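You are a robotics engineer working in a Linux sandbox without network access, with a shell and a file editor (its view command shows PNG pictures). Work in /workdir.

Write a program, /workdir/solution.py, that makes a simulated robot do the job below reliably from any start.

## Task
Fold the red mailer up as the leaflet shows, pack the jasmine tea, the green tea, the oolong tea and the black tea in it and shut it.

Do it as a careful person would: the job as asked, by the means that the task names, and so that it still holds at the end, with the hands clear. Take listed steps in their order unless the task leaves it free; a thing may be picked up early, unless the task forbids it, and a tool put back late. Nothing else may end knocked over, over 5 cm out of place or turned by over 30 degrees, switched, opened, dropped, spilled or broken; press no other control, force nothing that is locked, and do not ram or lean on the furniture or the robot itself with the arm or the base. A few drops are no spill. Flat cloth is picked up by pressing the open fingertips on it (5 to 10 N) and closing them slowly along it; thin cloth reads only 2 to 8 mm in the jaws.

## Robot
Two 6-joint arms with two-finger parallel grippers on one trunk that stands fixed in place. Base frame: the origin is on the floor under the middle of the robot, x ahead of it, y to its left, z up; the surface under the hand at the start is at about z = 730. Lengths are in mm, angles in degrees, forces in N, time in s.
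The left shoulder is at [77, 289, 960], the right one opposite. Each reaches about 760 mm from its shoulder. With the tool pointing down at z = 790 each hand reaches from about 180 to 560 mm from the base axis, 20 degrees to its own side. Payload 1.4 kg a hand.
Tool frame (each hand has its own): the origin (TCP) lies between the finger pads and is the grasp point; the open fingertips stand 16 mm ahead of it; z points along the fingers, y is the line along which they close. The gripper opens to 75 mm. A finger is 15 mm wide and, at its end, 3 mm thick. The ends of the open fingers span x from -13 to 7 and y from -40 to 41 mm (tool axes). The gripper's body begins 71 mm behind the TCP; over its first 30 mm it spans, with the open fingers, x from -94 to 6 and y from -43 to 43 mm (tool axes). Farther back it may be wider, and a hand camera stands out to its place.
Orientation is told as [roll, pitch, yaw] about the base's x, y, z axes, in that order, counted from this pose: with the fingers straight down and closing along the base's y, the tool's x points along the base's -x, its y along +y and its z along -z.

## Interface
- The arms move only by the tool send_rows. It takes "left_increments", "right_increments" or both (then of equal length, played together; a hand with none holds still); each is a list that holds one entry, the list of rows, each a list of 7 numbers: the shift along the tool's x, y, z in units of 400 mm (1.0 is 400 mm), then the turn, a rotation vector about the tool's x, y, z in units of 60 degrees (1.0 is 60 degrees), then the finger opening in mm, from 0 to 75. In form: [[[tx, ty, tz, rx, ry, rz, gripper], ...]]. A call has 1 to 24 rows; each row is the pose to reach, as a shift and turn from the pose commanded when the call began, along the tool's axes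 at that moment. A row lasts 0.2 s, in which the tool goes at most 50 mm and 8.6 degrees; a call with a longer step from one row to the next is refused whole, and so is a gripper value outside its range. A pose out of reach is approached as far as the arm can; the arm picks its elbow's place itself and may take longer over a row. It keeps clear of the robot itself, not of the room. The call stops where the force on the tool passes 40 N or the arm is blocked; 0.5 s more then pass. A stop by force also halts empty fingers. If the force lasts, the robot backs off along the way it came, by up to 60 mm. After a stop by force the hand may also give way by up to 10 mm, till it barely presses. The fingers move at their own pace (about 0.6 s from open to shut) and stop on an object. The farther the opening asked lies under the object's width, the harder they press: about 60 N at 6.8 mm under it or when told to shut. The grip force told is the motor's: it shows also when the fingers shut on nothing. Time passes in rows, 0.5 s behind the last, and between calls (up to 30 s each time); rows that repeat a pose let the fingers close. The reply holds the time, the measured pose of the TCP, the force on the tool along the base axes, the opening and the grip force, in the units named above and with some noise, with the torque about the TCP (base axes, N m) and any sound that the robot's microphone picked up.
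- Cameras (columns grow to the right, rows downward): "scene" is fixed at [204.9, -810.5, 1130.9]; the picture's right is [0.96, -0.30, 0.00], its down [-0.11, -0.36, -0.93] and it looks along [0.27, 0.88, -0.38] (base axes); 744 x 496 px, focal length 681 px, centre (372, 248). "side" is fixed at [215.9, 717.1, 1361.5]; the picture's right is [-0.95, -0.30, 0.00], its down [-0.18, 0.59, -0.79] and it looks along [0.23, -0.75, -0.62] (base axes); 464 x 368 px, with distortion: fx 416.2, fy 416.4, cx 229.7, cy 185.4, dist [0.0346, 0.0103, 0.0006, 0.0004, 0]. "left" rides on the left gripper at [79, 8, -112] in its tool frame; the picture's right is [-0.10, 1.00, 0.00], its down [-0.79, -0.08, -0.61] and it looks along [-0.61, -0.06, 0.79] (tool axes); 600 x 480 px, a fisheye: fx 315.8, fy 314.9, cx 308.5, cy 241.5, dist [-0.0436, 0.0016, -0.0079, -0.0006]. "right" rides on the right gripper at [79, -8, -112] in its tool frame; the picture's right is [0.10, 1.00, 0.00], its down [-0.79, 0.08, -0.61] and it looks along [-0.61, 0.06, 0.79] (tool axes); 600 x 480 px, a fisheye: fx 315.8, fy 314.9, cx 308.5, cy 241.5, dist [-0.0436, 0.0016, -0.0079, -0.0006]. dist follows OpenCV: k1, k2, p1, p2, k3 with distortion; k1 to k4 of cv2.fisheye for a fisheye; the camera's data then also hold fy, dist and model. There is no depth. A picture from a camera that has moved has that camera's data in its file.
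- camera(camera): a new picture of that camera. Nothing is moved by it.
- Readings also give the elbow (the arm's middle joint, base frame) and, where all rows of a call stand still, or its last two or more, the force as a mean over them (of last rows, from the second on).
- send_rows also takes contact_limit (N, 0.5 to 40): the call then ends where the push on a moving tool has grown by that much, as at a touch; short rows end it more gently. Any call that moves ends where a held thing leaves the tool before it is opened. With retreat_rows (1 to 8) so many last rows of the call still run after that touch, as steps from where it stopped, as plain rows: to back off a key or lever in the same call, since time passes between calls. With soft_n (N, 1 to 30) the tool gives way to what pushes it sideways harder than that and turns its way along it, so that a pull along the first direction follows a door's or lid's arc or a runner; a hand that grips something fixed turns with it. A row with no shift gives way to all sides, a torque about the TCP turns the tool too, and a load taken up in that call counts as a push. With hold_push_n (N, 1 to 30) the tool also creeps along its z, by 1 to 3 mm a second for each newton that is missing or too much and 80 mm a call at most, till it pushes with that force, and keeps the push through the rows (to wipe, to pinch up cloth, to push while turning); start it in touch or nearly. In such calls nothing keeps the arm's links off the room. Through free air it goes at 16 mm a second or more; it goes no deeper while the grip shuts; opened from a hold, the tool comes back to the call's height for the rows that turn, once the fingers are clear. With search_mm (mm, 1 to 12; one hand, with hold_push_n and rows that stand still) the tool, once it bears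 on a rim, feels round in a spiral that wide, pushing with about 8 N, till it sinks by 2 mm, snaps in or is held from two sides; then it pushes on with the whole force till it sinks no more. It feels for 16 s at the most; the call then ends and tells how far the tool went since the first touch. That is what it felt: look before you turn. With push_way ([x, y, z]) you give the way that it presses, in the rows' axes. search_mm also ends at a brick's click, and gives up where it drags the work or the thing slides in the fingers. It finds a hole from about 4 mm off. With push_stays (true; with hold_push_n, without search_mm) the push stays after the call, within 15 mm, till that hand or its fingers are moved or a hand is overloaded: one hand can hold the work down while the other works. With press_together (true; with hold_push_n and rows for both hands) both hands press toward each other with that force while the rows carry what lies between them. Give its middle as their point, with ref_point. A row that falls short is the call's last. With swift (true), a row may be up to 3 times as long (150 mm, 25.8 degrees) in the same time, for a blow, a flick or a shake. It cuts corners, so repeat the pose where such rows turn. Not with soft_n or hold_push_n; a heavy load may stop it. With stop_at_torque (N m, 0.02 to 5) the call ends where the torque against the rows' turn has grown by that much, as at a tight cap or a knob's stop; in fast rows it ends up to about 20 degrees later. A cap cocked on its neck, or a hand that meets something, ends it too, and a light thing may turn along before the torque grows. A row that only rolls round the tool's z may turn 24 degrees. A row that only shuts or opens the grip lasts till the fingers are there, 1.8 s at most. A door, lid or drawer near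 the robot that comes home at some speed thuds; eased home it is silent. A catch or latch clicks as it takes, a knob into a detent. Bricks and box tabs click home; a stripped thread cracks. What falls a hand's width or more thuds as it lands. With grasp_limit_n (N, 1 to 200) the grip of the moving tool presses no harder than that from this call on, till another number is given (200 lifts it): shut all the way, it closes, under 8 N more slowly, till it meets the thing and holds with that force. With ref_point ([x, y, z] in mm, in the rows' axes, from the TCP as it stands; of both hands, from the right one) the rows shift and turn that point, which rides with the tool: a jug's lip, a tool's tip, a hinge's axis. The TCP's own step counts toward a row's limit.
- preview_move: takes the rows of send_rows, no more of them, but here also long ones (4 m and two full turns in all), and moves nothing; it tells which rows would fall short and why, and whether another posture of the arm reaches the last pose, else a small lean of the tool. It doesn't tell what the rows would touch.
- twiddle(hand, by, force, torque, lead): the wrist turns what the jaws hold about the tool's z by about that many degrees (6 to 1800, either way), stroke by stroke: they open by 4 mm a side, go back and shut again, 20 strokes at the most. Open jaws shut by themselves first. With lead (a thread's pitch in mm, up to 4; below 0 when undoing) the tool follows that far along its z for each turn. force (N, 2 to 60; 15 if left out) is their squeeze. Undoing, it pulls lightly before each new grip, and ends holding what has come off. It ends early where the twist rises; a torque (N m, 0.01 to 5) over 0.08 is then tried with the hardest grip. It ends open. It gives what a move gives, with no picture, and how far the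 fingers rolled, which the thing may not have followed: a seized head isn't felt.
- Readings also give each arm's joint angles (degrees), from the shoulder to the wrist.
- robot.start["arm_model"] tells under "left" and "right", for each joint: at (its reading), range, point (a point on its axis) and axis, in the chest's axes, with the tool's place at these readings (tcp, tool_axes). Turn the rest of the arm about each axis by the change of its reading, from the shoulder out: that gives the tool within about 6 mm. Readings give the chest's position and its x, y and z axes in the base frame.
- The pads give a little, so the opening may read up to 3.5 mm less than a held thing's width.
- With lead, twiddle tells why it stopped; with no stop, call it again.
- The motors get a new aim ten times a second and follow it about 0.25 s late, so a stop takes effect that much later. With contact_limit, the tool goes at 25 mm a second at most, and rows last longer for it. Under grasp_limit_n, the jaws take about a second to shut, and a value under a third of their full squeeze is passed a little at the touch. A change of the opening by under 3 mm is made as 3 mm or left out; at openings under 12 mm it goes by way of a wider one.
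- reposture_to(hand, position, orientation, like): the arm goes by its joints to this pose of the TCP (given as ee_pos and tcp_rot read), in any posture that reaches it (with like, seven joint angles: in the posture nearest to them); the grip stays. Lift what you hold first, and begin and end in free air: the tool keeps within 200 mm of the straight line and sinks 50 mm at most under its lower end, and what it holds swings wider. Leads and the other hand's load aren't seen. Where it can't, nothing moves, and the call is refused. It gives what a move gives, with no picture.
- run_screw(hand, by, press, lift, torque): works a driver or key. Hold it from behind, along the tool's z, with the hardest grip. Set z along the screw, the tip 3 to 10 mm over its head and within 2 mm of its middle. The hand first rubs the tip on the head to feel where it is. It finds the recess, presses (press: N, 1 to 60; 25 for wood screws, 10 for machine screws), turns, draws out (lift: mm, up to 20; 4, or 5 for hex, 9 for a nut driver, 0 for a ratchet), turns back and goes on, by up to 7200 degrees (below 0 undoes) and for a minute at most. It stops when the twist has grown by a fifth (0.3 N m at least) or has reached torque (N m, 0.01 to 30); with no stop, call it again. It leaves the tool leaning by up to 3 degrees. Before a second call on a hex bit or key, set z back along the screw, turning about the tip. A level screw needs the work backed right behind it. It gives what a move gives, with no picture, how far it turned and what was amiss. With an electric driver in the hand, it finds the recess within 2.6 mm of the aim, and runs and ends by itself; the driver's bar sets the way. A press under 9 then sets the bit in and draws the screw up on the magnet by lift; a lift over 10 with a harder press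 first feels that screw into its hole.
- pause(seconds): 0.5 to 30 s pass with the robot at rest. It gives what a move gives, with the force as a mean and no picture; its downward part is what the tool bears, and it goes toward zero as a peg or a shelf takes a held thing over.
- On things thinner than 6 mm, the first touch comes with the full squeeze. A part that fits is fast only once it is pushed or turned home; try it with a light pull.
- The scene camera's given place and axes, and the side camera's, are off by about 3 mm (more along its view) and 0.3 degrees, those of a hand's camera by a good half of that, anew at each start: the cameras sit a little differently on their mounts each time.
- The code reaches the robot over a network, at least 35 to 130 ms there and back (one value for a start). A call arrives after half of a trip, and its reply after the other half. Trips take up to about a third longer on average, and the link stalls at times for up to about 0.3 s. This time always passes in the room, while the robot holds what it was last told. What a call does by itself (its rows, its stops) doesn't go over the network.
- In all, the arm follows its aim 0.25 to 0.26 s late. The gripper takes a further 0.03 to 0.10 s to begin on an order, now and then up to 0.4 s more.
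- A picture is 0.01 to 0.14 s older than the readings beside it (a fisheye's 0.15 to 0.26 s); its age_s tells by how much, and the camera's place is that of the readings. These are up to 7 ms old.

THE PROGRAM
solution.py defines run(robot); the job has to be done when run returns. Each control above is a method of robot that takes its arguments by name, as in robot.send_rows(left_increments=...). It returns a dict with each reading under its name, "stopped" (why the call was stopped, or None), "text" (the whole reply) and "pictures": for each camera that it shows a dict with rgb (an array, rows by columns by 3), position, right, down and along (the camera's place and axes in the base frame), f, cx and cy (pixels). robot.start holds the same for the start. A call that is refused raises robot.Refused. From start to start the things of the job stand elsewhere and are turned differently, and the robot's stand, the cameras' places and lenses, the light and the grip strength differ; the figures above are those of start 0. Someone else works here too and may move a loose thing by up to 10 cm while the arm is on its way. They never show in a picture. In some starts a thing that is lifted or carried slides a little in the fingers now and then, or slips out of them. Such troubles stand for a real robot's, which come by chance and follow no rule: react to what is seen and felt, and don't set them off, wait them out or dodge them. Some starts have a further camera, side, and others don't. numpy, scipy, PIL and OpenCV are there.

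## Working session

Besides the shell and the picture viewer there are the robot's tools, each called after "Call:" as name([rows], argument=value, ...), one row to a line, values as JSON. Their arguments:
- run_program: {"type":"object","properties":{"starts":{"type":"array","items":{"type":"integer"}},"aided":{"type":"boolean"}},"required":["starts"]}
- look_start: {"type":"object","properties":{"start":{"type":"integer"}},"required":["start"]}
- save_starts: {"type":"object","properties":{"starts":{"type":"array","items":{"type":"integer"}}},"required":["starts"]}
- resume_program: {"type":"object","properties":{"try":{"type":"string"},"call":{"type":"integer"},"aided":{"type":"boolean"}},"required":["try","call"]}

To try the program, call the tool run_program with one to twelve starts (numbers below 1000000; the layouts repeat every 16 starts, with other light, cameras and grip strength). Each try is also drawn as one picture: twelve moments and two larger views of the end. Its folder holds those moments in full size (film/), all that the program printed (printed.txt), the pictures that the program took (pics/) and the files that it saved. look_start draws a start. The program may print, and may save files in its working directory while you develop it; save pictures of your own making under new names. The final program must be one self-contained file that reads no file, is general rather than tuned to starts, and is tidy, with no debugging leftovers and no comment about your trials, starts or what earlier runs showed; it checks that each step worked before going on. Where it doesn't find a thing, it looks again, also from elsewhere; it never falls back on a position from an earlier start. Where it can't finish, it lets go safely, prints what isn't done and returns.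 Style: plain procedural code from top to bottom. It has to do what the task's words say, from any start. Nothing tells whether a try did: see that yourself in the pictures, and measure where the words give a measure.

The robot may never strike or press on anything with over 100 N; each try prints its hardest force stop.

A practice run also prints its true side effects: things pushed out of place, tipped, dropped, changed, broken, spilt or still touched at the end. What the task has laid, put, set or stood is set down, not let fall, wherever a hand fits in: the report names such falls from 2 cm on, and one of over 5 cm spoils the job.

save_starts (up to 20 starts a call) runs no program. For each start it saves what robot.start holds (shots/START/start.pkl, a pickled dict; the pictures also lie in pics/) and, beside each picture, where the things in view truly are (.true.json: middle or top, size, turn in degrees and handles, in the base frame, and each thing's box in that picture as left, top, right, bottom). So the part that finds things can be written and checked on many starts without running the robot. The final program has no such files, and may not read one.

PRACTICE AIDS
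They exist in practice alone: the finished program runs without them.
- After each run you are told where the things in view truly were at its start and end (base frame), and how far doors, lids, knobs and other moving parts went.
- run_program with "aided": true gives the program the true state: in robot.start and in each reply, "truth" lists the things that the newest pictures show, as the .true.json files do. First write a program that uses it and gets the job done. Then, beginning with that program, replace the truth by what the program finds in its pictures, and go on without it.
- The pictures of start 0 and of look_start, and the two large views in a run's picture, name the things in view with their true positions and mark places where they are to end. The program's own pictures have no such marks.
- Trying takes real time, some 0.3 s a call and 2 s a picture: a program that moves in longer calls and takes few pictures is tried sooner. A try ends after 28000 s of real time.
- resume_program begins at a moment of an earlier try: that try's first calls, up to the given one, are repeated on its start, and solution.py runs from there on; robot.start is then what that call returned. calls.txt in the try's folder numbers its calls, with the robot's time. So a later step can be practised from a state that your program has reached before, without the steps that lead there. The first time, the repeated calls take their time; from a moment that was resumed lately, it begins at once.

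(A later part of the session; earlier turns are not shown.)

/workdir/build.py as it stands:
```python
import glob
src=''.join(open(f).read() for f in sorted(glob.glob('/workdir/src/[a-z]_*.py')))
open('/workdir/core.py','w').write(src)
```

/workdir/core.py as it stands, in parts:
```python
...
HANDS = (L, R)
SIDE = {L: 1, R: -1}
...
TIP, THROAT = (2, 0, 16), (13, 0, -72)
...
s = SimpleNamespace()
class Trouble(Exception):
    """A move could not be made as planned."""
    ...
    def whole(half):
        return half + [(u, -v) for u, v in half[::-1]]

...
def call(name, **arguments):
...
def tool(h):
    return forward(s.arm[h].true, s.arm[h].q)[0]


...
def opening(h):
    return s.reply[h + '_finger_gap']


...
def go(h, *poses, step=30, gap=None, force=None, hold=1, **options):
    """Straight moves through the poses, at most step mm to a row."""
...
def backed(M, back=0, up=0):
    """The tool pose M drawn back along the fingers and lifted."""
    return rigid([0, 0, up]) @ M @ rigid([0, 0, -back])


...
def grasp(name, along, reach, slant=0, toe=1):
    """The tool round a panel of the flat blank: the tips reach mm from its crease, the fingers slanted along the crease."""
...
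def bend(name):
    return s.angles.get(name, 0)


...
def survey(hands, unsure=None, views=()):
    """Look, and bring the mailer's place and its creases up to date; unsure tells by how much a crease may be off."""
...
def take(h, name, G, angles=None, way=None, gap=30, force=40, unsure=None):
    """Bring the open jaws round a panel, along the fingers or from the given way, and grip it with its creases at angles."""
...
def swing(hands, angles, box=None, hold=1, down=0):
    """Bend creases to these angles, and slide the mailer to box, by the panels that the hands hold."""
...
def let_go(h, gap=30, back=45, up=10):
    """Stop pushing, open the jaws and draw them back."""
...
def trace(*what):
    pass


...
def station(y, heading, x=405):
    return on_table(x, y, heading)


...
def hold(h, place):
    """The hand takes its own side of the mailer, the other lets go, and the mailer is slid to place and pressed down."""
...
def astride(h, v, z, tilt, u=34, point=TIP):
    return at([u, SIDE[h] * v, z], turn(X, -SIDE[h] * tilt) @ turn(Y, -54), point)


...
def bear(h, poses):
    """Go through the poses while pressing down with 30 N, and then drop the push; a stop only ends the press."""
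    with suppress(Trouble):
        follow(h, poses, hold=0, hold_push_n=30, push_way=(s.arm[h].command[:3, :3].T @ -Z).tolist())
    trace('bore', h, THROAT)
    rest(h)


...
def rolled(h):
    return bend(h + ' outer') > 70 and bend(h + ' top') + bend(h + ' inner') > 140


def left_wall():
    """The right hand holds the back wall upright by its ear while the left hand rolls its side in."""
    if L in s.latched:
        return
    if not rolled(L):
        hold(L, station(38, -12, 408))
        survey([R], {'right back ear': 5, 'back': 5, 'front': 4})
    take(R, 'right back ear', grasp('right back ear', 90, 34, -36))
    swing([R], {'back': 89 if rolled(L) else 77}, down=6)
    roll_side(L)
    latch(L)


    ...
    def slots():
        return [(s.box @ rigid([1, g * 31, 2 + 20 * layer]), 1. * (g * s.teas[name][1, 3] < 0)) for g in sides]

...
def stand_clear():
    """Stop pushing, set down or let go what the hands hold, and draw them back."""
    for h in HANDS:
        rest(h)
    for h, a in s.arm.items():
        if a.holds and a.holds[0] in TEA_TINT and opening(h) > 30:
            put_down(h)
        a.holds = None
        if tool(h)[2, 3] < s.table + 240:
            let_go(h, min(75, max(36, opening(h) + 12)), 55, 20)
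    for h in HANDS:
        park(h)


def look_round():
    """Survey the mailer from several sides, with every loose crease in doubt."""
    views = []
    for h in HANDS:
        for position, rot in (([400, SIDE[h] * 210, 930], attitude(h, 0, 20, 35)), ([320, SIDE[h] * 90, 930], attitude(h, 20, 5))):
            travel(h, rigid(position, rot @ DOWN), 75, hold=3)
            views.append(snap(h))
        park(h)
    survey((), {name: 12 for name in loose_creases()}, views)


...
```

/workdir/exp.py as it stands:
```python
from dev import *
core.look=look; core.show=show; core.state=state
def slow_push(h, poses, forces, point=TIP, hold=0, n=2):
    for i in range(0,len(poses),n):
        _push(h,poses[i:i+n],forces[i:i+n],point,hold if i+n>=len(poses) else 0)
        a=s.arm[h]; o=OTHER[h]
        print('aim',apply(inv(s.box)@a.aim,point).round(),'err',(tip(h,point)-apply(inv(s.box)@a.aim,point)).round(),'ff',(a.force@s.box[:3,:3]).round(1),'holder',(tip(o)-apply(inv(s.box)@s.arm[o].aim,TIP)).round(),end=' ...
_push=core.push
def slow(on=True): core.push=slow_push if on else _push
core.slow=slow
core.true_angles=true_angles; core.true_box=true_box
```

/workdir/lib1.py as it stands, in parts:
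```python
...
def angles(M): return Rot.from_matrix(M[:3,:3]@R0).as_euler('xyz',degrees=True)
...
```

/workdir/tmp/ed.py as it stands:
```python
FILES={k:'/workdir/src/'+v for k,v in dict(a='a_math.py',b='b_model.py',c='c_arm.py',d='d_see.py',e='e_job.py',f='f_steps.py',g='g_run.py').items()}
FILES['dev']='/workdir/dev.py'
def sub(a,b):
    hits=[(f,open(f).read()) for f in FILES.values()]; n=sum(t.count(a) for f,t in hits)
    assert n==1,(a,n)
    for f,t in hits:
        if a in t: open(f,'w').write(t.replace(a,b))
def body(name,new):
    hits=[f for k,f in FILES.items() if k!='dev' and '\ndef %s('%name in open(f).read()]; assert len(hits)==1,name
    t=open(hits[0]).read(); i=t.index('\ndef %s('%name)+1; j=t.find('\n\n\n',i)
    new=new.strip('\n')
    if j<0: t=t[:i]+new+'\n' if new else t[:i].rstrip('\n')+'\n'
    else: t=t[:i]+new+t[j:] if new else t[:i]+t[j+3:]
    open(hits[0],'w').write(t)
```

```bash
cd /workdir; for d in runs/113_start*; do echo == $d; grep -E "^(flat|bore|## (left|right)_wall|TROUBLE)|click" $d/log.txt | cut -c1-190 | sed -e 's/ F \[[^]]*\]//' | awk '{ $0=$0; print }' | grep -A14 "left_wall" | cut -c1-170 | head -16; done | head -150
```

```text
== runs/113_start0
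## left_wall call 418 t 607.0 real 917
bore l [-40.2  85.5  52.3] g 23.8 0.8  T 410 25 -16  ri=58 rfe=89 lfe=90 lo=89 lt=86 li=82 rbe=60 lbe=90
flat l [-43.6  86.1  62.4] g 7.0 58.7  T 409 24 -15  ri=58 rfe=89 lfe=90 lo=90 lt=70 li=110 rbe=61 lbe=90
TROUBLE the move ended early: stopped in row 5 (left hand): the arm was blocked; the commanded pose is now the measured one [('left_wall', 1714), ('latch', 1671), ('go', 
TROUBLE the left hand cannot take that pose [('left_wall', 1709), ('hold', 1435), ('take', 1162), ('approach', 1009), ('travel', 517), ('within_limits', 277)] T 408 24 -1
TROUBLE the left hand has missed the left inner [('left_wall', 1709), ('hold', 1435), ('take', 1169)] T 428 47 -16  rfe=89 lfe=89 lo=50 front=90 lt=44 li=69 lbe=86 lw=10 
== runs/113_start1
## left_wall call 365 t 516.3 real 799
bore l [-42.   84.5  51.4] g 24.8 1.9  T 414 21 -18  rbe=58 ri=60 rfe=90 lfe=90 lt=88 li=79 lo=89 lbe=90
flat l [-43.4  85.4  62.5] g 7.1 56.8  T 412 20 -16  rbe=60 ri=60 rfe=90 lfe=90 lt=70 li=110 lo=90 lbe=90
TROUBLE the move ended early: stopped in row 5 (left hand): the arm was blocked; the commanded pose is now the measured one [('left_wall', 1714), ('latch', 1671), ('go', 
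TROUBLE the left hand has missed the left inner [('left_wall', 1709), ('hold', 1435), ('take', 1169)] T 425 43 -15  back=69 rfe=90 lfe=90 lt=45 front=89 li=68 lo=50 lbe=8
TROUBLE the left hand cannot take that pose [('stand_clear', 1862), ('let_go', 1214), ('go', 505), ('follow', 495), ('plan', 459), ('within_limits', 277)] T 424 42 -15  b
== runs/113_start10
## left_wall call 367 t 520.7 real 798
bore l [-41.5  83.7  51.8] g 24.6 0.5  T 407 20 -18  lfe=90 li=79 lt=88 lo=89 rfe=89 lbe=90 ri=58 rbe=55
flat l [-43.1  85.2  62.9] g 8.0 8.3  T 405 19 -17  lfe=90 li=110 lt=70 lo=90 rfe=89 lbe=90 ri=58 rbe=56
  ! 409 heard: click, click
bore l [-47.4  85.6  53.5] g 8.0 9.2  T 405 19 -17  lfe=90 li=92 lt=89 lo=90 rfe=89 lbe=90 ri=58 rbe=56
## right_wall call 416 t 587.5 real 926
bore r [-41.2 -83.8  52.9] g 24.0 0.1  T 400 -28 14  li=92 front=91 rfe=90 ro=89 rt=87 ri=80 rbe=90 back=91
flat r [-44.3 -86.5  61.8] g 7.4 24.0  T 394 -27 13  li=92 front=91 rfe=90 ro=90 rt=71 ri=110 rbe=90 back=91
bore r [-48.5 -87.4  55.4] g 7.4 25.2  T 393 -27 14  li=92 front=91 rfe=90 ro=90 rt=82 ri=98 rbe=90 back=91
  ! 490 heard: click, click
TROUBLE the jasmine tea is not where it was [('pack', 1767), ('move_tea', 1358), ('see_tea', 1320)] T 400 -6 0  li=92 lt=87 lo=90 front=90 rfe=90 rt=80 ri=99 back=90 lw=1
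== runs/113_start11
== runs/113_start12
## left_wall call 402 t 607.5 real 932
bore l [-37.3  79.   59.1] g 24.1 0.1  T 426 23 -18  rfe=90 ri=61 rbe=60 lfe=90 lo=89 lt=83 li=86 lbe=90
flat l [-43.9  84.8  63. ] g 7.0 50.3  T 424 22 -16  rfe=90 ri=61 rbe=62 lfe=90 lo=90 lt=69 li=111 lbe=90
TROUBLE the move ended early: stopped in row 5 (left hand): the arm was blocked; the commanded pose is now the measured one [('left_wall', 1714), ('latch', 1671), ('go', 
TROUBLE the left hand cannot take that pose [('left_wall', 1709), ('hold', 1435), ('take', 1162), ('approach', 1009), ('travel', 517), ('within_limits', 277)] T 419 22 -1
TROUBLE the hands would meet [('left_wall', 1711), ('take', 1162), ('approach', 1009), ('travel', 565), ('follow', 495), ('play', 484)] T 426 42 -16 5 rfe=90 front=88 bac
== runs/113_start13
## left_wall call 408 t 591.9 real 906
bore l [-35.7  80.   59.5] g 24.2 0.5  T 410 22 -18  ri=59 rfe=88 lfe=90 rbe=54 lo=89 lt=91 li=74 lbe=90
flat l [-42.3  85.3  63.7] g 7.3 20.0  T 407 20 -16  ri=59 rfe=88 lfe=90 rbe=57 lo=90 lt=71 li=109 lbe=90
  ! 454 heard: click, click
bore l [-42.3  83.8  61. ] g 7.5 20.8  T 407 20 -16  ri=59 rfe=88 lfe=90 rbe=56 lo=90 lt=83 li=97 lbe=90
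## right_wall call 460 t 663.3 real 1047
bore r [-40.4 -84.8  55. ] g 23.9 0.5  T 405 -25 14  ri=78 rt=88 ro=89 rfe=90 front=91 rbe=90 lt=81 rw=1 back=91 li=99
flat r [-45.2 -85.1  61.1] g 7.3 18.5  T 400 -21 13  ri=111 rt=69 ro=90 rfe=90 front=91 rbe=90 lt=80 rw=1 back=91 li=99
  ! 531 heard: click, click
bore r [-49.2 -86.7  54.9] g 7.5 19.5  T 399 -21 13  ri=96 rt=85 ro=90 rfe=90 front=91 rbe=90 lt=80 rw=1 back=91 li=99
TROUBLE the jasmine tea is not where it was [('pack', 1767), ('move_tea', 1358), ('see_tea', 1320)] T 402 -7 -1  ri=97 rt=82 lfe=90 front=91 lo=90 lt=80 back=91 li=99 lw=
TROUBLE the jasmine tea is out of reach [('pack', 1766), ('move_tea', 1330)] T 402 -7 -1  ro=90 front=91 rbe=90 lo=90 lt=80 rw=1 back=90 lw=9
TROUBLE the jasmine tea is out of reach [('pack', 1766), ('move_tea', 1330)] T 402 -7 -1  ri=97 rt=82 ro=90 rfe=90 lo=90 lt=80 rw=1 li=99 lw=9
== runs/113_start14
## left_wall call 366 t 516.1 real 826
bore l [-42.3  82.9  52.4] g 24.5 1.0  T 416 30 -15  rbe=59 ri=58 lfe=90 lo=89 rfe=89 li=76 lt=89 lbe=90
flat l [-43.3  86.4  61.9] g 7.1 55.3  T 414 29 -14  rbe=60 ri=58 lfe=90 lo=90 rfe=89 li=110 lt=70 lbe=90
TROUBLE the move ended early: stopped in row 3 (left hand): the arm was blocked; the commanded pose is now the measured one [('left_wall', 1714), ('latch', 1671), ('go', 
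TROUBLE the mailer has slid in the left hand [('left_wall', 1710), ('survey', 1002)] T 410 49 -16 7 lfe=85 back=71 front=88 lo=40 rfe=89 li=83 lt=32 lbe=65 lw=11
TROUBLE the mailer has slid in the left hand [('left_wall', 1710), ('survey', 1002)] T 431 72 -14 5 lfe=94 back=69 front=91 lo=39 rfe=89 li=85 lt=30 lbe=66 lw=11
== runs/113_start15
## left_wall call 383 t 545.8 real 838
bore l [-42.4  83.   51.1] g 24.6 1.6  T 419 31 -14  lfe=90 rbe=58 ri=58 lo=89 lt=88 li=79 rfe=87 lbe=90
flat l [-43.7  85.4  62.8] g 7.7 7.8  T 417 30 -13  lfe=90 rbe=60 ri=58 lo=90 lt=70 li=110 rfe=87 lbe=90
  ! 432 heard: click, click
bore l [-48.5  85.9  52.4] g 8.0 8.5  T 417 30 -13  lfe=90 rbe=60 ri=58 lo=90 lt=91 li=90 rfe=87 lbe=90
## right_wall call 438 t 621.2 real 981
bore r [-39.8 -83.1  58.8] g 24.3 0.9  T 410 -25 16  rbe=90 ri=77 rt=86 front=91 ro=89 li=91 back=91 rfe=90
flat r [-43.7 -85.6  62.5] g 7.4 17.4  T 406 -18 14  rbe=90 ri=110 rt=70 front=91 ro=90 li=91 back=91 rfe=90
  ! 513 heard: click, click
bore r [-43.6 -84.1  60. ] g 7.7 18.4  T 406 -18 14  rbe=90 ri=96 rt=84 front=91 ro=90 li=91 back=91 rfe=90
TROUBLE the move ended early: stopped in row 3 (left hand): the force on the tool passed its limit at 56 N (the readings are from after the stop); the commanded pose is n
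TROUBLE the move ended early: stopped in row 3 (left hand): the force on the tool passed its limit at 54 N (the readings are from after the stop); the commanded pose is n
TROUBLE the move ended early: stopped in row 3 (left hand): the force on the tool passed its limit at 40 N (the readings are from after the stop); the commanded pose is n
== runs/113_start3
## left_wall call 349 t 506.1 real 818
bore l [-36.1  80.6  62. ] g 24.3 2.4  T 422 24 -18  lo=89 ri=58 lt=54 lfe=89 li=107 rfe=90 lbe=90 rbe=58
flat l [-41.   85.3  64.9] g 6.8 51.9  T 418 23 -16  lo=90 ri=58 lt=56 lfe=90 li=124 rfe=90 lbe=90 rbe=60
bore l [-44.9  84.8  54.1] g 6.8 52.4  T 419 22 -16  lo=90 ri=58 lt=57 lfe=90 li=123 rfe=90 lbe=90 rbe=60
bore l [-39.6  80.4  59.2] g 24.3 1.8  T 420 22 -17  lo=89 ri=58 lt=85 lfe=90 li=82 rfe=90 lbe=90 rbe=60
flat l [-44.   84.6  62.6] g 6.8 52.0  T 418 21 -15  lo=90 ri=58 lt=70 lfe=90 li=110 rfe=90 lbe=90 rbe=61
TROUBLE the move ended early: stopped in row 5 (left hand): the arm was blocked; the commanded pose is now the measured one [('left_wall', 1714), ('latch', 1671), ('go', 
TROUBLE the left hand cannot take that pose [('left_wall', 1709), ('hold', 1435), ('take', 1162), ('approach', 1009), ('travel', 517), ('within_limits', 277)] T 414 22 -1
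TROUBLE the left hand cannot take that pose [('left_wall', 1709), ('hold', 1435), ('take', 1162), ('approach', 1009), ('travel', 517), ('within_limits', 277)] T 414 22 -1
== runs/113_start5
## left_wall call 474 t 679.9 real 1017
bore l [-36.1  79.4  60.3] g 23.6 0.3  T 405 22 -18  lfe=90 lo=89 lt=82 li=80 rfe=90 lbe=90 ri=58 rbe=59
flat l [-43.   85.1  63.3] g 7.7 8.8  T 402 20 -16  lfe=90 lo=90 lt=70 li=111 rfe=90 lbe=90 ri=58 rbe=61
  ! 518 heard: click, click
bore l [-47.1  84.4  52.6] g 7.8 9.6  T 402 20 -16  lfe=90 lo=90 lt=91 li=90 rfe=90 lbe=90 ri=58 rbe=61
## right_wall call 525 t 748.5 real 1152
bore r [-41.3 -84.7  53.3] g 23.6 0.8  T 403 -24 15  front=90 lt=88 li=92 rfe=90 back=91 ro=89 rt=87 ri=80 rbe=90
flat r [-42.7 -85.4  62.3] g 7.1 28.8  T 398 -20 14  front=90 lt=88 li=92 rfe=90 back=91 ro=90 rt=69 ri=111 rbe=90
bore r [-46.3 -86.   56. ] g 7.3 29.6  T 398 -20 14  front=90 lt=88 li=92 rfe=90 back=91 ro=90 rt=76 ri=104 rbe=90
  ! 601 heard: click, click
bore r [-46.5 -83.8  52.8] g 23.6 1.0  T 397 -20 14 3 front=90 lt=88 li=92 rfe=90 back=91 ro=90 rt=96 ri=84 rbe=90
flat r [-44.8 -86.4  60.2] g 7.3 38.7  T 397 -22 15  front=90 lo=90 li=92 rfe=90 back=91 ro=90 rt=94 ri=86 rbe=90
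bore r [-45.  -86.4  60. ] g 7.3 39.3  T 397 -21 15  front=90 lo=90 li=92 rfe=90 back=91 ro=90 rt=94 ri=86 rbe=90
TROUBLE the left hand has missed the jasmine tea [('pack', 1767), ('move_tea', 1340)] T 410 -5 -1  lfe=90 front=90 lo=90 lt=88 li=92 back=89 ro=90 rt=92 ri=88 lid=-1
== runs/113_start7
## left_wall call 381 t 578.1 real 882
bore l [-41.5  78.6  52.6] g 23.9 0.1  T 413 21 -19  li=82 lt=86 lo=89 lbe=90 lfe=90 rbe=60 ri=59 rfe=91
flat l [-44.2  84.7  61.6] g 7.2 37.8  T 412 20 -18  li=110 lt=70 lo=90 lbe=90 lfe=90 rbe=60 ri=59 rfe=91
TROUBLE the move ended early: stopped in row 5 (left hand): the arm was blocked; the commanded pose is now the measured one [('left_wall', 1714), ('latch', 1671), ('go', 
TROUBLE the mailer has slid in the left hand [('left_wall', 1710), ('survey', 1002)] T 430 54 -14 13 lid=-8 li=87 lt=36 lw=22 back=83 lo=14 lbe=53 lfe=88 front=86 rfe=91
TROUBLE the mailer has slid in the left hand [('left_wall', 1710), ('survey', 1002)] T 429 72 -18 1 lid=-8 li=82 lt=36 lw=22 back=63 lo=32 lbe=79 lfe=70 front=80 rfe=91
== runs/113_start8
```

```bash
cd /workdir/tmp; cat > e1.py <<'EOF'
from ed import *
body('latch','''
def flatten(h):
    """Shut the jaws on the double wall so that they press it flat, but lightly, for it has to slide in them."""
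    for _ in range(8):
        go(h, s.arm[h].aim, gap=[12], hold=1)
        go(h, s.arm[h].aim, gap=[7], hold=1)
        call('pause', seconds=1)
        trace('flat', h, THROAT)
        if opening(h) < 8.5 and 4 < s.reply[h + '_gripper_force'] < 15:
            return


def latch(h):
    """Press the ridge of a side down with the gripper's throat: first with the inner wall hanging free, which sets the
    ridge's crease, and then with the wall squeezed flat, so that both tabs click into their slots."""
    heard, inward = s.heard, s.box[:3, 1] * -SIDE[h] * 2

    def pose(roll, z=62):
        return astride(h, 86, z, -roll, -42, THROAT)

    go(h, pose(4, 68), step=4, lever=THROAT, grasp_limit_n=200)
    for _ in range(5):
        go(h, pose(5), force=-Z * 10, hold=2)
        go(h, pose(3), gap=[24], hold=2)
        go(h, pose(3), force=inward - Z * 24, hold=2)
        bear(h, [pose(roll) for roll in [3] * 8 + [5, 6, 4, 2] * 4])
        if s.heard < heard + 2:
            go(h, pose(1, 64), force=-Z * 2, lever=THROAT, gap=[18], hold=2)
            flatten(h)
            go(h, pose(1), force=inward - Z * 22, hold=2)
            bear(h, [pose(1)] * 10)
        if s.heard >= heard + 2:
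            s.latched.add(h)
            break
    go(h, astride(h, 89, 72, 0, -42, THROAT), gap=[30], hold=0)
    go(h, backed(s.arm[h].aim, up=45), hold=2)
    if h not in s.latched:
        raise Trouble(f'the {h} wall has not clicked home')
    s.angles.update({'front': 90, 'back': 90})
    survey([h], {'front': 4, 'back': 4})
''')
sub("""    if not rolled(L):
        hold(L, station(38, -12, 408))
        survey([R], {'right back ear': 5, 'back': 5, 'front': 4})
    take(R, 'right back ear', grasp('right back ear', 90, 34, -36))
    swing([R], {'back': 89 if rolled(L) else 77}, down=6)
""","""    place = station(38, -12, 408)
    if bend('left top') < 20:
        hold(L, place)
        survey([R], {'right back ear': 5, 'back': 5, 'front': 4})
    take(R, 'right back ear', grasp('right back ear', 90, 34, -36))
    swing([R], {'back': 89 if rolled(L) else 77}, None if s.arm[L].holds else place, down=6)
""")
sub("""        if tool(h)[2, 3] < s.table + 240:
            let_go(h, min(75, max(36, opening(h) + 12)), 55, 20)
""","""        for back, up in ((55, 20), (20, 55), (0, 70)) if tool(h)[2, 3] < s.table + 240 else ():
            with suppress(Trouble):
                let_go(h, min(75, max(36, opening(h) + 12)), back, up)
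                break
""")
sub("""    views = []
    for h in HANDS:
        for position, rot in""","""    views = []
    for h in HANDS:
        if h not in s.latched and bend(h + ' top') > 20:
            s.angles.update({h + ' outer': 60, h + ' top': 45, h + ' inner': 75})
        for position, rot in""")
EOF
python e1.py; cd ..; python build.py; cat > solution.py <<'EOF'
import sys; sys.path.insert(0,'/workdir')
from exp import *
def run(robot): s.keep=1; whole(robot)
EOF
python -c "import core"; cat src/d_see.py
```

```text
# ---------------------------------------------------------------- seeing

def lens(picture, slope):
    """Distance from the picture's centre, in focal lengths, of a ray at this angle from the axis."""
    k = picture.get('dist')
    if picture.get('model') == 'fisheye':
        t = slope ** 2
        return slope * (1 + t * (k[0] + t * (k[1] + t * (k[2] + t * k[3]))))
    r = np.tan(np.minimum(slope, 1.2))
    return r if k is None else r * (1 + r ** 2 * (k[0] + r ** 2 * (k[1] + r ** 2 * k[4])))


def project(picture, camera, points):
    q = (points - camera[:3, 3]) @ camera[:3, :3]
    r = np.hypot(q[..., 0], q[..., 1]) + 1e-9
    scale = lens(picture, np.minimum(np.arctan2(r, q[..., 2]), 1.5)) / r
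    return q[..., :2] * scale[..., None] * [picture['f'], picture.get('fy', picture['f'])] + [picture['cx'], picture['cy']]


def sample(image, pixels, outside=0):
    pixels = np.clip(pixels, -50, 2000).astype(np.float32)
    return cv2.remap(image, pixels[..., 0], pixels[..., 1], cv2.INTER_LINEAR, borderValue=outside)


def in_view(picture, pixels):
    height, width = picture['rgb'].shape[:2]
    inside = (pixels > 6).all(-1) & (pixels < [width - 7, height - 7]).all(-1)
    return inside & ((norm(pixels - [picture['cx'], picture['cy']], axis=-1) < 290) | (picture.get('model') != 'fisheye'))


def hidden(eye, points, balls, margin):
    """Which of the points the balls hide from the eye."""
    ray = points - eye
    length = norm(ray, axis=1)[:, None]
    centre = balls[:, :3] - eye
    along = ray / length @ centre.T
    near = norm(centre, axis=1)
    size = balls[:, 3] * 1.3 + margin + near * .02
    return ((near > size + 25) & (along > 0) & (along < length + balls[:, 3]) & (near ** 2 - along ** 2 < size ** 2)).any(1)


def snap(name, picture=None):
    """A picture with its camera's true pose, its redness, and the balls of the arms that may hide things."""
    picture = picture or call('camera', camera=name)['pictures'][name]
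    rgb = picture['rgb'].astype(np.float32)
    red, green = rgb[..., 0], rgb[..., 1]
    camera = tool(name) @ s.arm[name].mount if name in HANDS else s.fixed[name]
    return SimpleNamespace(name=name, picture=picture, camera=camera, rgb=rgb, strength=red - 1.2 * green,
                           red=np.clip(((red - green) / (red + green + 8) - .2) / .22, 0, 1),
                           balls=np.vstack([part(h) for h in HANDS for part in (balls_now, upper_arm)]))


def runs(eye, rays, folds, panels):
    """How far each ray runs (in lengths of itself) till it meets each of these panels; all in the mailer's frame."""
    origin = (eye - folds[panels, None, :3, 3]) @ folds[panels, :3, :3]
    way = rays @ folds[panels, :3, :3]
    run = (1 - origin[..., 2]) / np.where(np.abs(way[..., 2]) < 1e-9, 1e-9, way[..., 2])
    i, j = (np.clip(origin[..., k] + way[..., k] * run + 450.5, 0, 899).astype(int) for k in (0, 1))
    return np.where((LABEL[i, j] == panels[:, None]) & (run > 0), run, np.inf)


def cast(eye, rays, folds):
    return runs(eye, rays, folds, np.arange(len(folds))).min(0)


def fan(view, box, radius):
    """Rays of a view, some 6 mm apart at the mailer: their origin, direction, redness and colour."""
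    picture, eye = view.picture, view.camera[:3, 3]
    middle = apply(box, [20, 0, 50]) - eye
    step = int(np.clip(6.5 * picture['f'] / norm(middle), 3, 9))
    rows, columns = (i[step // 2::step, step // 2::step].ravel() for i in np.indices(view.red.shape))
    offset = (np.c_[columns, rows] - [picture['cx'], picture['cy']]) / [picture['f'], picture.get('fy', picture['f'])]
    off, slopes = norm(offset, axis=1) + 1e-9, np.linspace(0, 1.2, 60)
    slope = np.interp(off, lens(picture, slopes), slopes)
    rays = np.c_[offset * (np.sin(slope) / off)[:, None], np.cos(slope)] @ view.camera[:3, :3].T
    red = view.red[rows, columns]
    keep = in_view(picture, np.c_[columns, rows]) & (norm(np.cross(rays, middle), axis=1) < radius)
    keep[keep] = (red[keep] > .8) | ~hidden(eye, eye + rays[keep] * (norm(middle) + 100), view.balls, 2)
    colour = np.log(cv2.GaussianBlur(view.rgb, (0, 0), 1)[rows, columns, 0] + 12)
    return np.c_[np.tile(eye, (len(rays), 1)), rays, red, colour][keep]


def scan_mailer(views, box, angles, unsure, span):
    """A coarse search far and wide for the place and crease angles that make the panels cover the red, each in an even shade."""
    fans = [fan(v, box, 290 + span) for v in views]
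    data = np.vstack(fans)
    red, shade, every = data[:, 6], data[:, 7], np.arange(len(NAMES))
    source = np.repeat(np.arange(len(views)) * len(NAMES), [len(f) for f in fans])

    def cost(panel, depth):
        on = np.isfinite(depth)
        group, weight, here = (source + panel)[on], red[on], shade[on]
        trust = weight
        for _ in range(2):
            mean = np.bincount(group, trust * here) / (np.bincount(group, trust) + 1e-9)
            odd = 1 - np.exp(-((here - mean[group]) / .16) ** 2)
            trust = weight * (1.02 - odd)
        return red[~on].sum() + (1 - weight + .5 * weight * odd).sum()

    def hits(place, folds, panels):
        run = runs(apply(inv(place), data[:, :3]), data[:, 3:6] @ place[:3, :3], folds, panels)
        return panels[run.argmin(0)], run.min(0)

    def best_place(starts, steps):
        folds = folded(bent)

        def placed(M):
            return cost(*hits(M, folds, every)) + min(60, np.sum(np.divide(apart(box, M), (5, 2)) ** 2) * 3), M

        least, place = min(map(placed, starts), key=lambda pair: pair[0])
        for step in steps:
            moves = [rigid(g * step * d) for d in (X, Y) for g in (-1, 1)] + [rigid(0, turn(Z, g * step / 3)) for g in (-1, 1)]
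            for _ in range(8):
                value, M = min((placed(place @ move) for move in moves), key=lambda pair: pair[0])
                if value >= least:
                    break
                least, place = value, M
        return place

    bent, shifts = dict(angles), np.arange(-span, span + 1, 40)
    place = best_place([box @ rigid([x, y, 0], turn(Z, yaw)) for x in shifts for y in shifts for yaw in shifts[::3] / 5], (24, 12, 4))
    for name in [*sorted(unsure, key=unsure.get, reverse=True), *(n for n in unsure if unsure[n] > 3)]:
        moving = np.array([k for k, n in enumerate(NAMES) if name in lineage(n)])
        panel, depth = hits(place, folded(bent), np.setdiff1d(every, moving))
        sizes = (4, 8, 13, *range(20, 200, 9)) if unsure[name] > 3 else range(14, 200, 12)
        low, high = -50 if 'ear' in name else -30 if 'wing' in name else -8, 150 if 'inner' in name else 106
        changes = np.array([0] + [g * k for k in sizes for g in (-1, 1) if low < angles.get(name, 0) + g * k < high])
        costs = []
        for change in changes:
            own, near = hits(place, folded({**bent, name: angles.get(name, 0) + change}), moving)
            costs.append(cost(np.where(near < depth, own, panel), np.minimum(near, depth)))
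        best = np.argmin(costs + np.minimum((changes / unsure[name]) ** 2 * 2, 120 / unsure[name]))
        bent[name] = angles.get(name, 0) + changes[best]
    return best_place([place], (12, 4)), bent


def rim_in(folds, panel, points):
    return np.einsum('nij,nj->ni', folds[panel, :3, :3], points) + folds[panel, :3, 3]


def visible_rims(view, camera, box, folds):
    """The rim points that this view should show, as outlines against the background or as cut edges before other card."""
    local = inv(box) @ camera
    eye, axes = local[:3, 3], folds[RIM_PANEL, :3, :3]
    place = rim_in(folds, RIM_PANEL, RIM_POINT)
    ray = place - eye
    depth = norm(ray, axis=1)[:, None]
    outward = np.einsum('nij,nj->ni', axes, RIM_NORMAL)
    across = np.cross(ray, np.cross(outward, axes[:, :, 2]))
    across /= norm(across, axis=1)[:, None] + 1e-9
    across *= np.where((across * outward).sum(1) < 0, -1, 1)[:, None] * depth / view.picture['f']
    facing = -(ray * axes[:, :, 2]).sum(1) / depth[:, 0]
    behind = np.minimum(cast(eye, ray + 4 * across, folds), cast(eye, ray + 8 * across, folds))
    seen = (cast(eye, ray, folds) > 1 - 3 / depth[:, 0]) & in_view(view.picture, project(view.picture, local, place))
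    seen &= ~hidden(camera[:3, 3], apply(box, place), view.balls, 2)
    outline = seen & np.isinf(behind) & np.isfinite(cast(eye, ray - 4 * across, folds))
    ridge = seen & ~outline & RIM_CUT & (behind > 1 + 8 / depth[:, 0]) & (-(ray * outward).sum(1) > .4 * depth[:, 0])
    ridge &= depth[:, 0] < 1.1 * view.picture['f']
    k = np.flatnonzero(outline | ridge)
    points = RIM_POINT[k] + (np.sign(facing[k]) * outline[k])[:, None] * Z
    pixels = project(view.picture, local, rim_in(folds, RIM_PANEL[k], points))
    along = project(view.picture, local, place[k] + np.cross(outward, axes[:, :, 2])[k]) - project(view.picture, local, place[k])
    normal = along[:, ::-1] * [1, -1] / (norm(along, axis=1)[:, None] + 1e-9)
    normal *= np.sign(((project(view.picture, local, place[k] + across[k]) - project(view.picture, local, place[k])) * normal).sum(1))[:, None]
    return SimpleNamespace(panel=RIM_PANEL[k], points=points, pixels=pixels, normal=normal, ridge=ridge[k],
                           spacing=np.minimum(1, norm(along, axis=1)))


def match_rims(view, rims, reach):
    """Search up to reach pixels across each rim for where it really is."""
    steps = np.arange(-reach - 3, reach + 3.1, .5)
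    across = rims.pixels[:, None] + rims.normal[:, None] * steps[None, :, None]
    red, strength = sample(view.red, across), sample(view.strength, across)
    inside, outside = strength[:, :-12], strength[:, 12:]
    drop = (strength[:, 4:-8] - strength[:, 8:-4]) / (np.abs(inside) + 10) * red[:, :-12] * (1 - np.minimum(red[:, 10:-2], red[:, 12:]))
    dip = (np.minimum(inside, outside) - strength[:, 6:-6]) / (np.abs(inside + outside) / 2 + 10) * red[:, :-12] * red[:, 12:]
    score = np.where(rims.ridge[:, None], dip, drop)
    best = (score * np.exp(-.5 * (steps[6:-6] / reach) ** 2)).argmax(1)
    rows = np.arange(len(best))
    near = np.clip(best[:, None] + np.arange(-2, 3), 0, score.shape[1] - 1)
    weight = np.maximum(score[rows[:, None], near], 0) ** 2 + 1e-9
    rims.found = score[rows, best] > .14
    rims.target = rims.pixels + rims.normal * ((steps[6:-6][near] * weight).sum(1) / weight.sum(1))[:, None]


def fit_mailer(views, box, angles, place_sd, angle_sd, camera_sd, reaches):
    """Fit the mailer's place, the named crease angles and a small error of each camera to the rims in the pictures."""
    names = list(angle_sd)
    sd = np.r_[place_sd, [angle_sd[n] for n in names], np.tile(np.repeat(camera_sd, 3) * np.repeat([1, np.pi / 180], 3), len(views))]
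    shared = 3 + len(names)

    def state(x):
        x = x * sd
        return (rigid([x[0], x[1], 0]) @ box @ rigid([0, 0, 0], turn(Z, x[2])),
                {**angles, **{n: angles.get(n, 0) + d for n, d in zip(names, x[3:])}},
                [v.camera @ twist(x[shared + 6 * i:shared + 6 * i + 6]) for i, v in enumerate(views)])

    def misses(x):
        place, bent, cameras = state(x)
        folds = folded(bent)
        return np.concatenate([((project(v.picture, inv(place) @ c, rim_in(folds, r.panel, r.points)) - r.target) * r.normal).sum(1)
                               for v, c, r in zip(views, cameras, rims)])

    x = np.zeros(len(sd))
    for reach in reaches:
        place, bent, cameras = state(x)
        rims = [visible_rims(v, c, place, folded(bent)) for v, c in zip(views, cameras)]
        scale = np.concatenate([np.full(len(r.panel), reach if v.name in HANDS else max(3, reach / 2)) for v, r in zip(views, rims)])
        if len(scale) < 10:
            return SimpleNamespace(box=box, angles=angles, cameras=cameras, quality=0, count=0, cov=np.diag(sd ** 2), sd=angle_sd, agree={})
        for v, r in zip(views, rims):
            r.found, r.target = np.zeros(0, bool), np.zeros((0, 2))
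            if len(r.panel):
                match_rims(v, r, reach if v.name in HANDS else max(3, reach // 2))
        found, spacing, panel = (np.concatenate([getattr(r, key) for r in rims]) for key in ('found', 'spacing', 'panel'))
        e = misses(x)
        J = np.stack([(misses(x + d) - e) / 1e-3 for d in np.eye(len(x)) * 1e-3], 1)
        change = np.zeros(len(x))
        for _ in range(6):
            left = e + J @ change
            weight = found * spacing / ((scale / 3) ** 2 + left ** 2) / 2
            H = J.T @ (J * weight[:, None]) + np.eye(len(x))
            change = -np.linalg.solve(H, J.T @ (weight * e) + x)
        x = x + change
    place, bent, cameras = state(x)
    good = found & (np.abs(misses(x)) < 2)
    cov = inv(H) * np.outer(sd, sd)
    return SimpleNamespace(box=place, angles=bent, cameras=cameras, quality=good.mean(), count=good.sum(), cov=cov,
                           sd={n: cov[3 + i, 3 + i] ** .5 for i, n in enumerate(names)},
                           agree={n: (good[panel == k].sum(), (panel == k).sum()) for k, n in enumerate(NAMES)})


def top_view(view, image, corner, shape, step):
    """An image of a view laid out on a level grid that begins at corner; NaN where the view does not show it."""
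    grid = corner + step * np.stack([*np.indices(shape), np.zeros(shape)], -1)
    pixels = project(view.picture, view.camera, grid)
    out = sample(image, pixels)
    coarse = grid[::3, ::3]
    covered = hidden(view.camera[:3, 3], coarse.reshape(-1, 3), view.balls, 4).reshape(coarse.shape[:2])
    out[~in_view(view.picture, pixels) | covered.repeat(3, 0).repeat(3, 1)[:shape[0], :shape[1]]] = np.nan
    return out


def find_blank(views):
    """The place of the flat blank that explains most of the red in the views, and the share of it that is seen."""
    votes = np.array([top_view(v, v.red * 2 - 1, (0, -720, s.table), (240, 360), 4) for v in views])
    votes = (np.nansum(votes, 0) / np.maximum(1, np.isfinite(votes).sum(0))).astype(np.float32)
    shape = (LABEL < 255) - .7 * ((LABEL == 255) & (FAR.min(0) < 24))
    best = (-1, None)
    for angle in range(0, 360, 4):
        offsets = np.stack(np.meshgrid(*[np.arange(-80, 81.) * 4] * 2, indexing='ij'), -1) @ turn(Z, angle)[:2, :2]
        i = np.clip(offsets + 450.5, 0, 899).astype(int)
        score = cv2.filter2D(votes, -1, shape[i[..., 0], i[..., 1]].astype(np.float32), borderType=cv2.BORDER_CONSTANT)[45:165]
        row, column = np.unravel_index(score.argmax(), score.shape)
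        if score.max() > best[0]:
            best = (score.max(), on_table((row + 45) * 4, column * 4 - 720, angle))
    return best[1], best[0] * 16 / np.abs(shape).sum()


def tint(rgb):
    """Red and blue against green, and brightness, as logarithms."""
    r, g, b = np.moveaxis(np.log(rgb + 6), -1, 0)
    return np.stack([r - g, b - g, g], -1)


def tea_likeness(view, name):
    """For each pixel, how much it looks like the top of that tea, how much like the table, and 1."""
    if not hasattr(view, 'tint'):
        view.tint = tint(cv2.GaussianBlur(view.rgb, (0, 0), .8))
        wood = top_view(view, view.tint, (250, -320, s.table), (55, 100), 8).reshape(-1, 3)
        wood = wood[(wood[:, 0] - wood[:, 1] > .2) & (wood[:, 0] > 0) & (wood[:, 0] < .45) & (wood[:, 2] > 3.9)]
        view.tint -= np.median(wood, 0) if len(wood) > 30 else (.17, -.31, 4.8)
        view.tint[..., 2] = np.maximum(view.tint[..., 2], -1.3)

    def like(mean, spread):
        return np.exp(-.5 * (((view.tint - mean) / spread) ** 2).sum(-1))

    tea = like(*TEA_TINT[name])
    ground = np.minimum(1, 2 * like((.03, -.04, -.1), (.06, .085, .5)))
    return np.dstack([tea / (tea + like(*TABLE_TINT) + .04), ground, np.ones_like(tea)]).astype(np.float32)


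def match_tea(name, views, middle, span, step, yaws):
    """The best place for a tea within span of middle (a point under it), and how well it fits there, from 0 to 1:
    its top is to look like the tea, and a ring round it like something else, outside the box like the table."""
    pad, half = int(90 / step), np.array(span) // step
    corner = middle + [*(-(pad + half) * step), TEA[2]]
    maps = [cv2.split(np.nan_to_num(top_view(v, tea_likeness(v, name), corner, 2 * (pad + half) + 1, step))) for v in views]
    best = (-9, None)
    for yaw in yaws:
        outline = (TEA[:2] / 2 * [(1, 1), (-1, 1), (-1, -1), (1, -1)]) @ turn(Z, yaw)[:2, :2].T
        sums = 0
        for view, (tea, ground, seen) in zip(views, maps):
            toward = view.camera[:3, 3] - middle
            top, whole = np.zeros((2, 2 * pad + 1, 2 * pad + 1), np.uint8)
            for mask, points in ((top, outline), (whole, np.vstack([outline, outline + toward[:2] * TEA[2] / toward[2]]))):
                cv2.fillConvexPoly(mask, cv2.convexHull(np.int32((points[:, ::-1] / step + pad) * 16)), 1, shift=4)
            ring = (cv2.distanceTransform(1 - whole, cv2.DIST_L2, 3) * step < 13) & (whole == 0)
            sums = sums + np.array([cv2.matchTemplate(image, np.float32(mask / mask.sum()), cv2.TM_CCORR)
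                                    for image, mask in ((tea, top), (seen, top), (tea, ring), (ground, ring), (seen, ring))])
        on_top, top_seen, in_ring, ground, ring_seen = sums
        score = on_top / (top_seen + .15) - in_ring / (ring_seen + .05)
        if not in_box(rigid(middle)):
            score *= np.minimum(1, .3 + 1.1 * ground / (ring_seen + .1))
        i = np.unravel_index(score.argmax(), score.shape)
        if score[i] > best[0]:
            best = (score[i], rigid(middle + step * np.array([*(i - half), 0]), turn(Z, yaw)))
    return best[1], best[0]


def find_tea(name, views, middle, span):
    place, _ = match_tea(name, views, np.array(middle, float), span, 4, range(0, 180, 15))
    return match_tea(name, views, place[:3, 3], (12, 12), 1, heading(place) + np.arange(-16, 17, 2))


def sight(name):
    """Measure where a camera is over the flat blank, for the calibration."""
    view = snap(name)
    known = sum(seen[0] == name for seen in s.sightings) > 1 or name not in HANDS
    fit = fit_mailer([view], s.box, {}, (.01, .01, .01), {}, (10, 4), (16, 10, 6, 4, 3) if known else (44, 36, 28, 20, 14, 10, 6, 4, 3))
    if fit.quality < .7 or fit.count < 70:
        return False
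    noise = np.diag(np.repeat([.6, .003], 3) ** 2) + fit.cov[3:, 3:]
    s.sightings.append((name, s.arm[name].q if name in HANDS else camera_pose(view.picture), inv(s.box) @ fit.cameras[0],
                        inv(np.linalg.cholesky(noise))))
    return True


def calibrate():
    """Joint offsets, base and camera mount of each arm, the fixed cameras and the blank's place, from all sightings."""
    sd = np.r_[[.035] * 6, [2] * 3, [.007] * 3, [1.5] * 3, [.003] * 3]

    def model(h, x):
        a, x = s.arm[h], x * sd
        foot = rigid(a.read.points[0])
        return corrected(a.read, x[:6], foot @ twist(x[6:12]) @ inv(foot)), a.told_mount @ twist(x[12:])

    def place(x):
        return rigid(x[36:39]) @ s.box @ rigid([0, 0, 0], turn(Z, x[39]))

    def errors(x):
        models = {L: model(L, x[:18]), R: model(R, x[18:36])}
        out = [x[:36], x[36:] / 20]
        for name, where, seen, whiten in s.sightings:
            told = forward(models[name][0], where)[0] @ models[name][1] if name in HANDS else where
            D = inv(place(x) @ seen) @ told
            e = np.r_[D[:3, 3], rotvec(D)]
            out.append(whiten @ e if name in HANDS else e / [4, 4, 8, .007, .007, .007])
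        return np.concatenate(out)

    x = least_squares(errors, np.zeros(40), loss='soft_l1', f_scale=2, ftol=1e-4).x
    s.box = place(x)
    s.table = s.box[2, 3]
    for h, part in zip(HANDS, (x[:18], x[18:36])):
        a = s.arm[h]
        a.true, a.mount = model(h, part)
        a.aim = forward(a.true, a.aim_q)[0]
    for name, _, seen, _ in s.sightings:
        if name not in HANDS:
            s.fixed[name] = s.box @ seen
    return np.abs(errors(x)[40:]).max()
```

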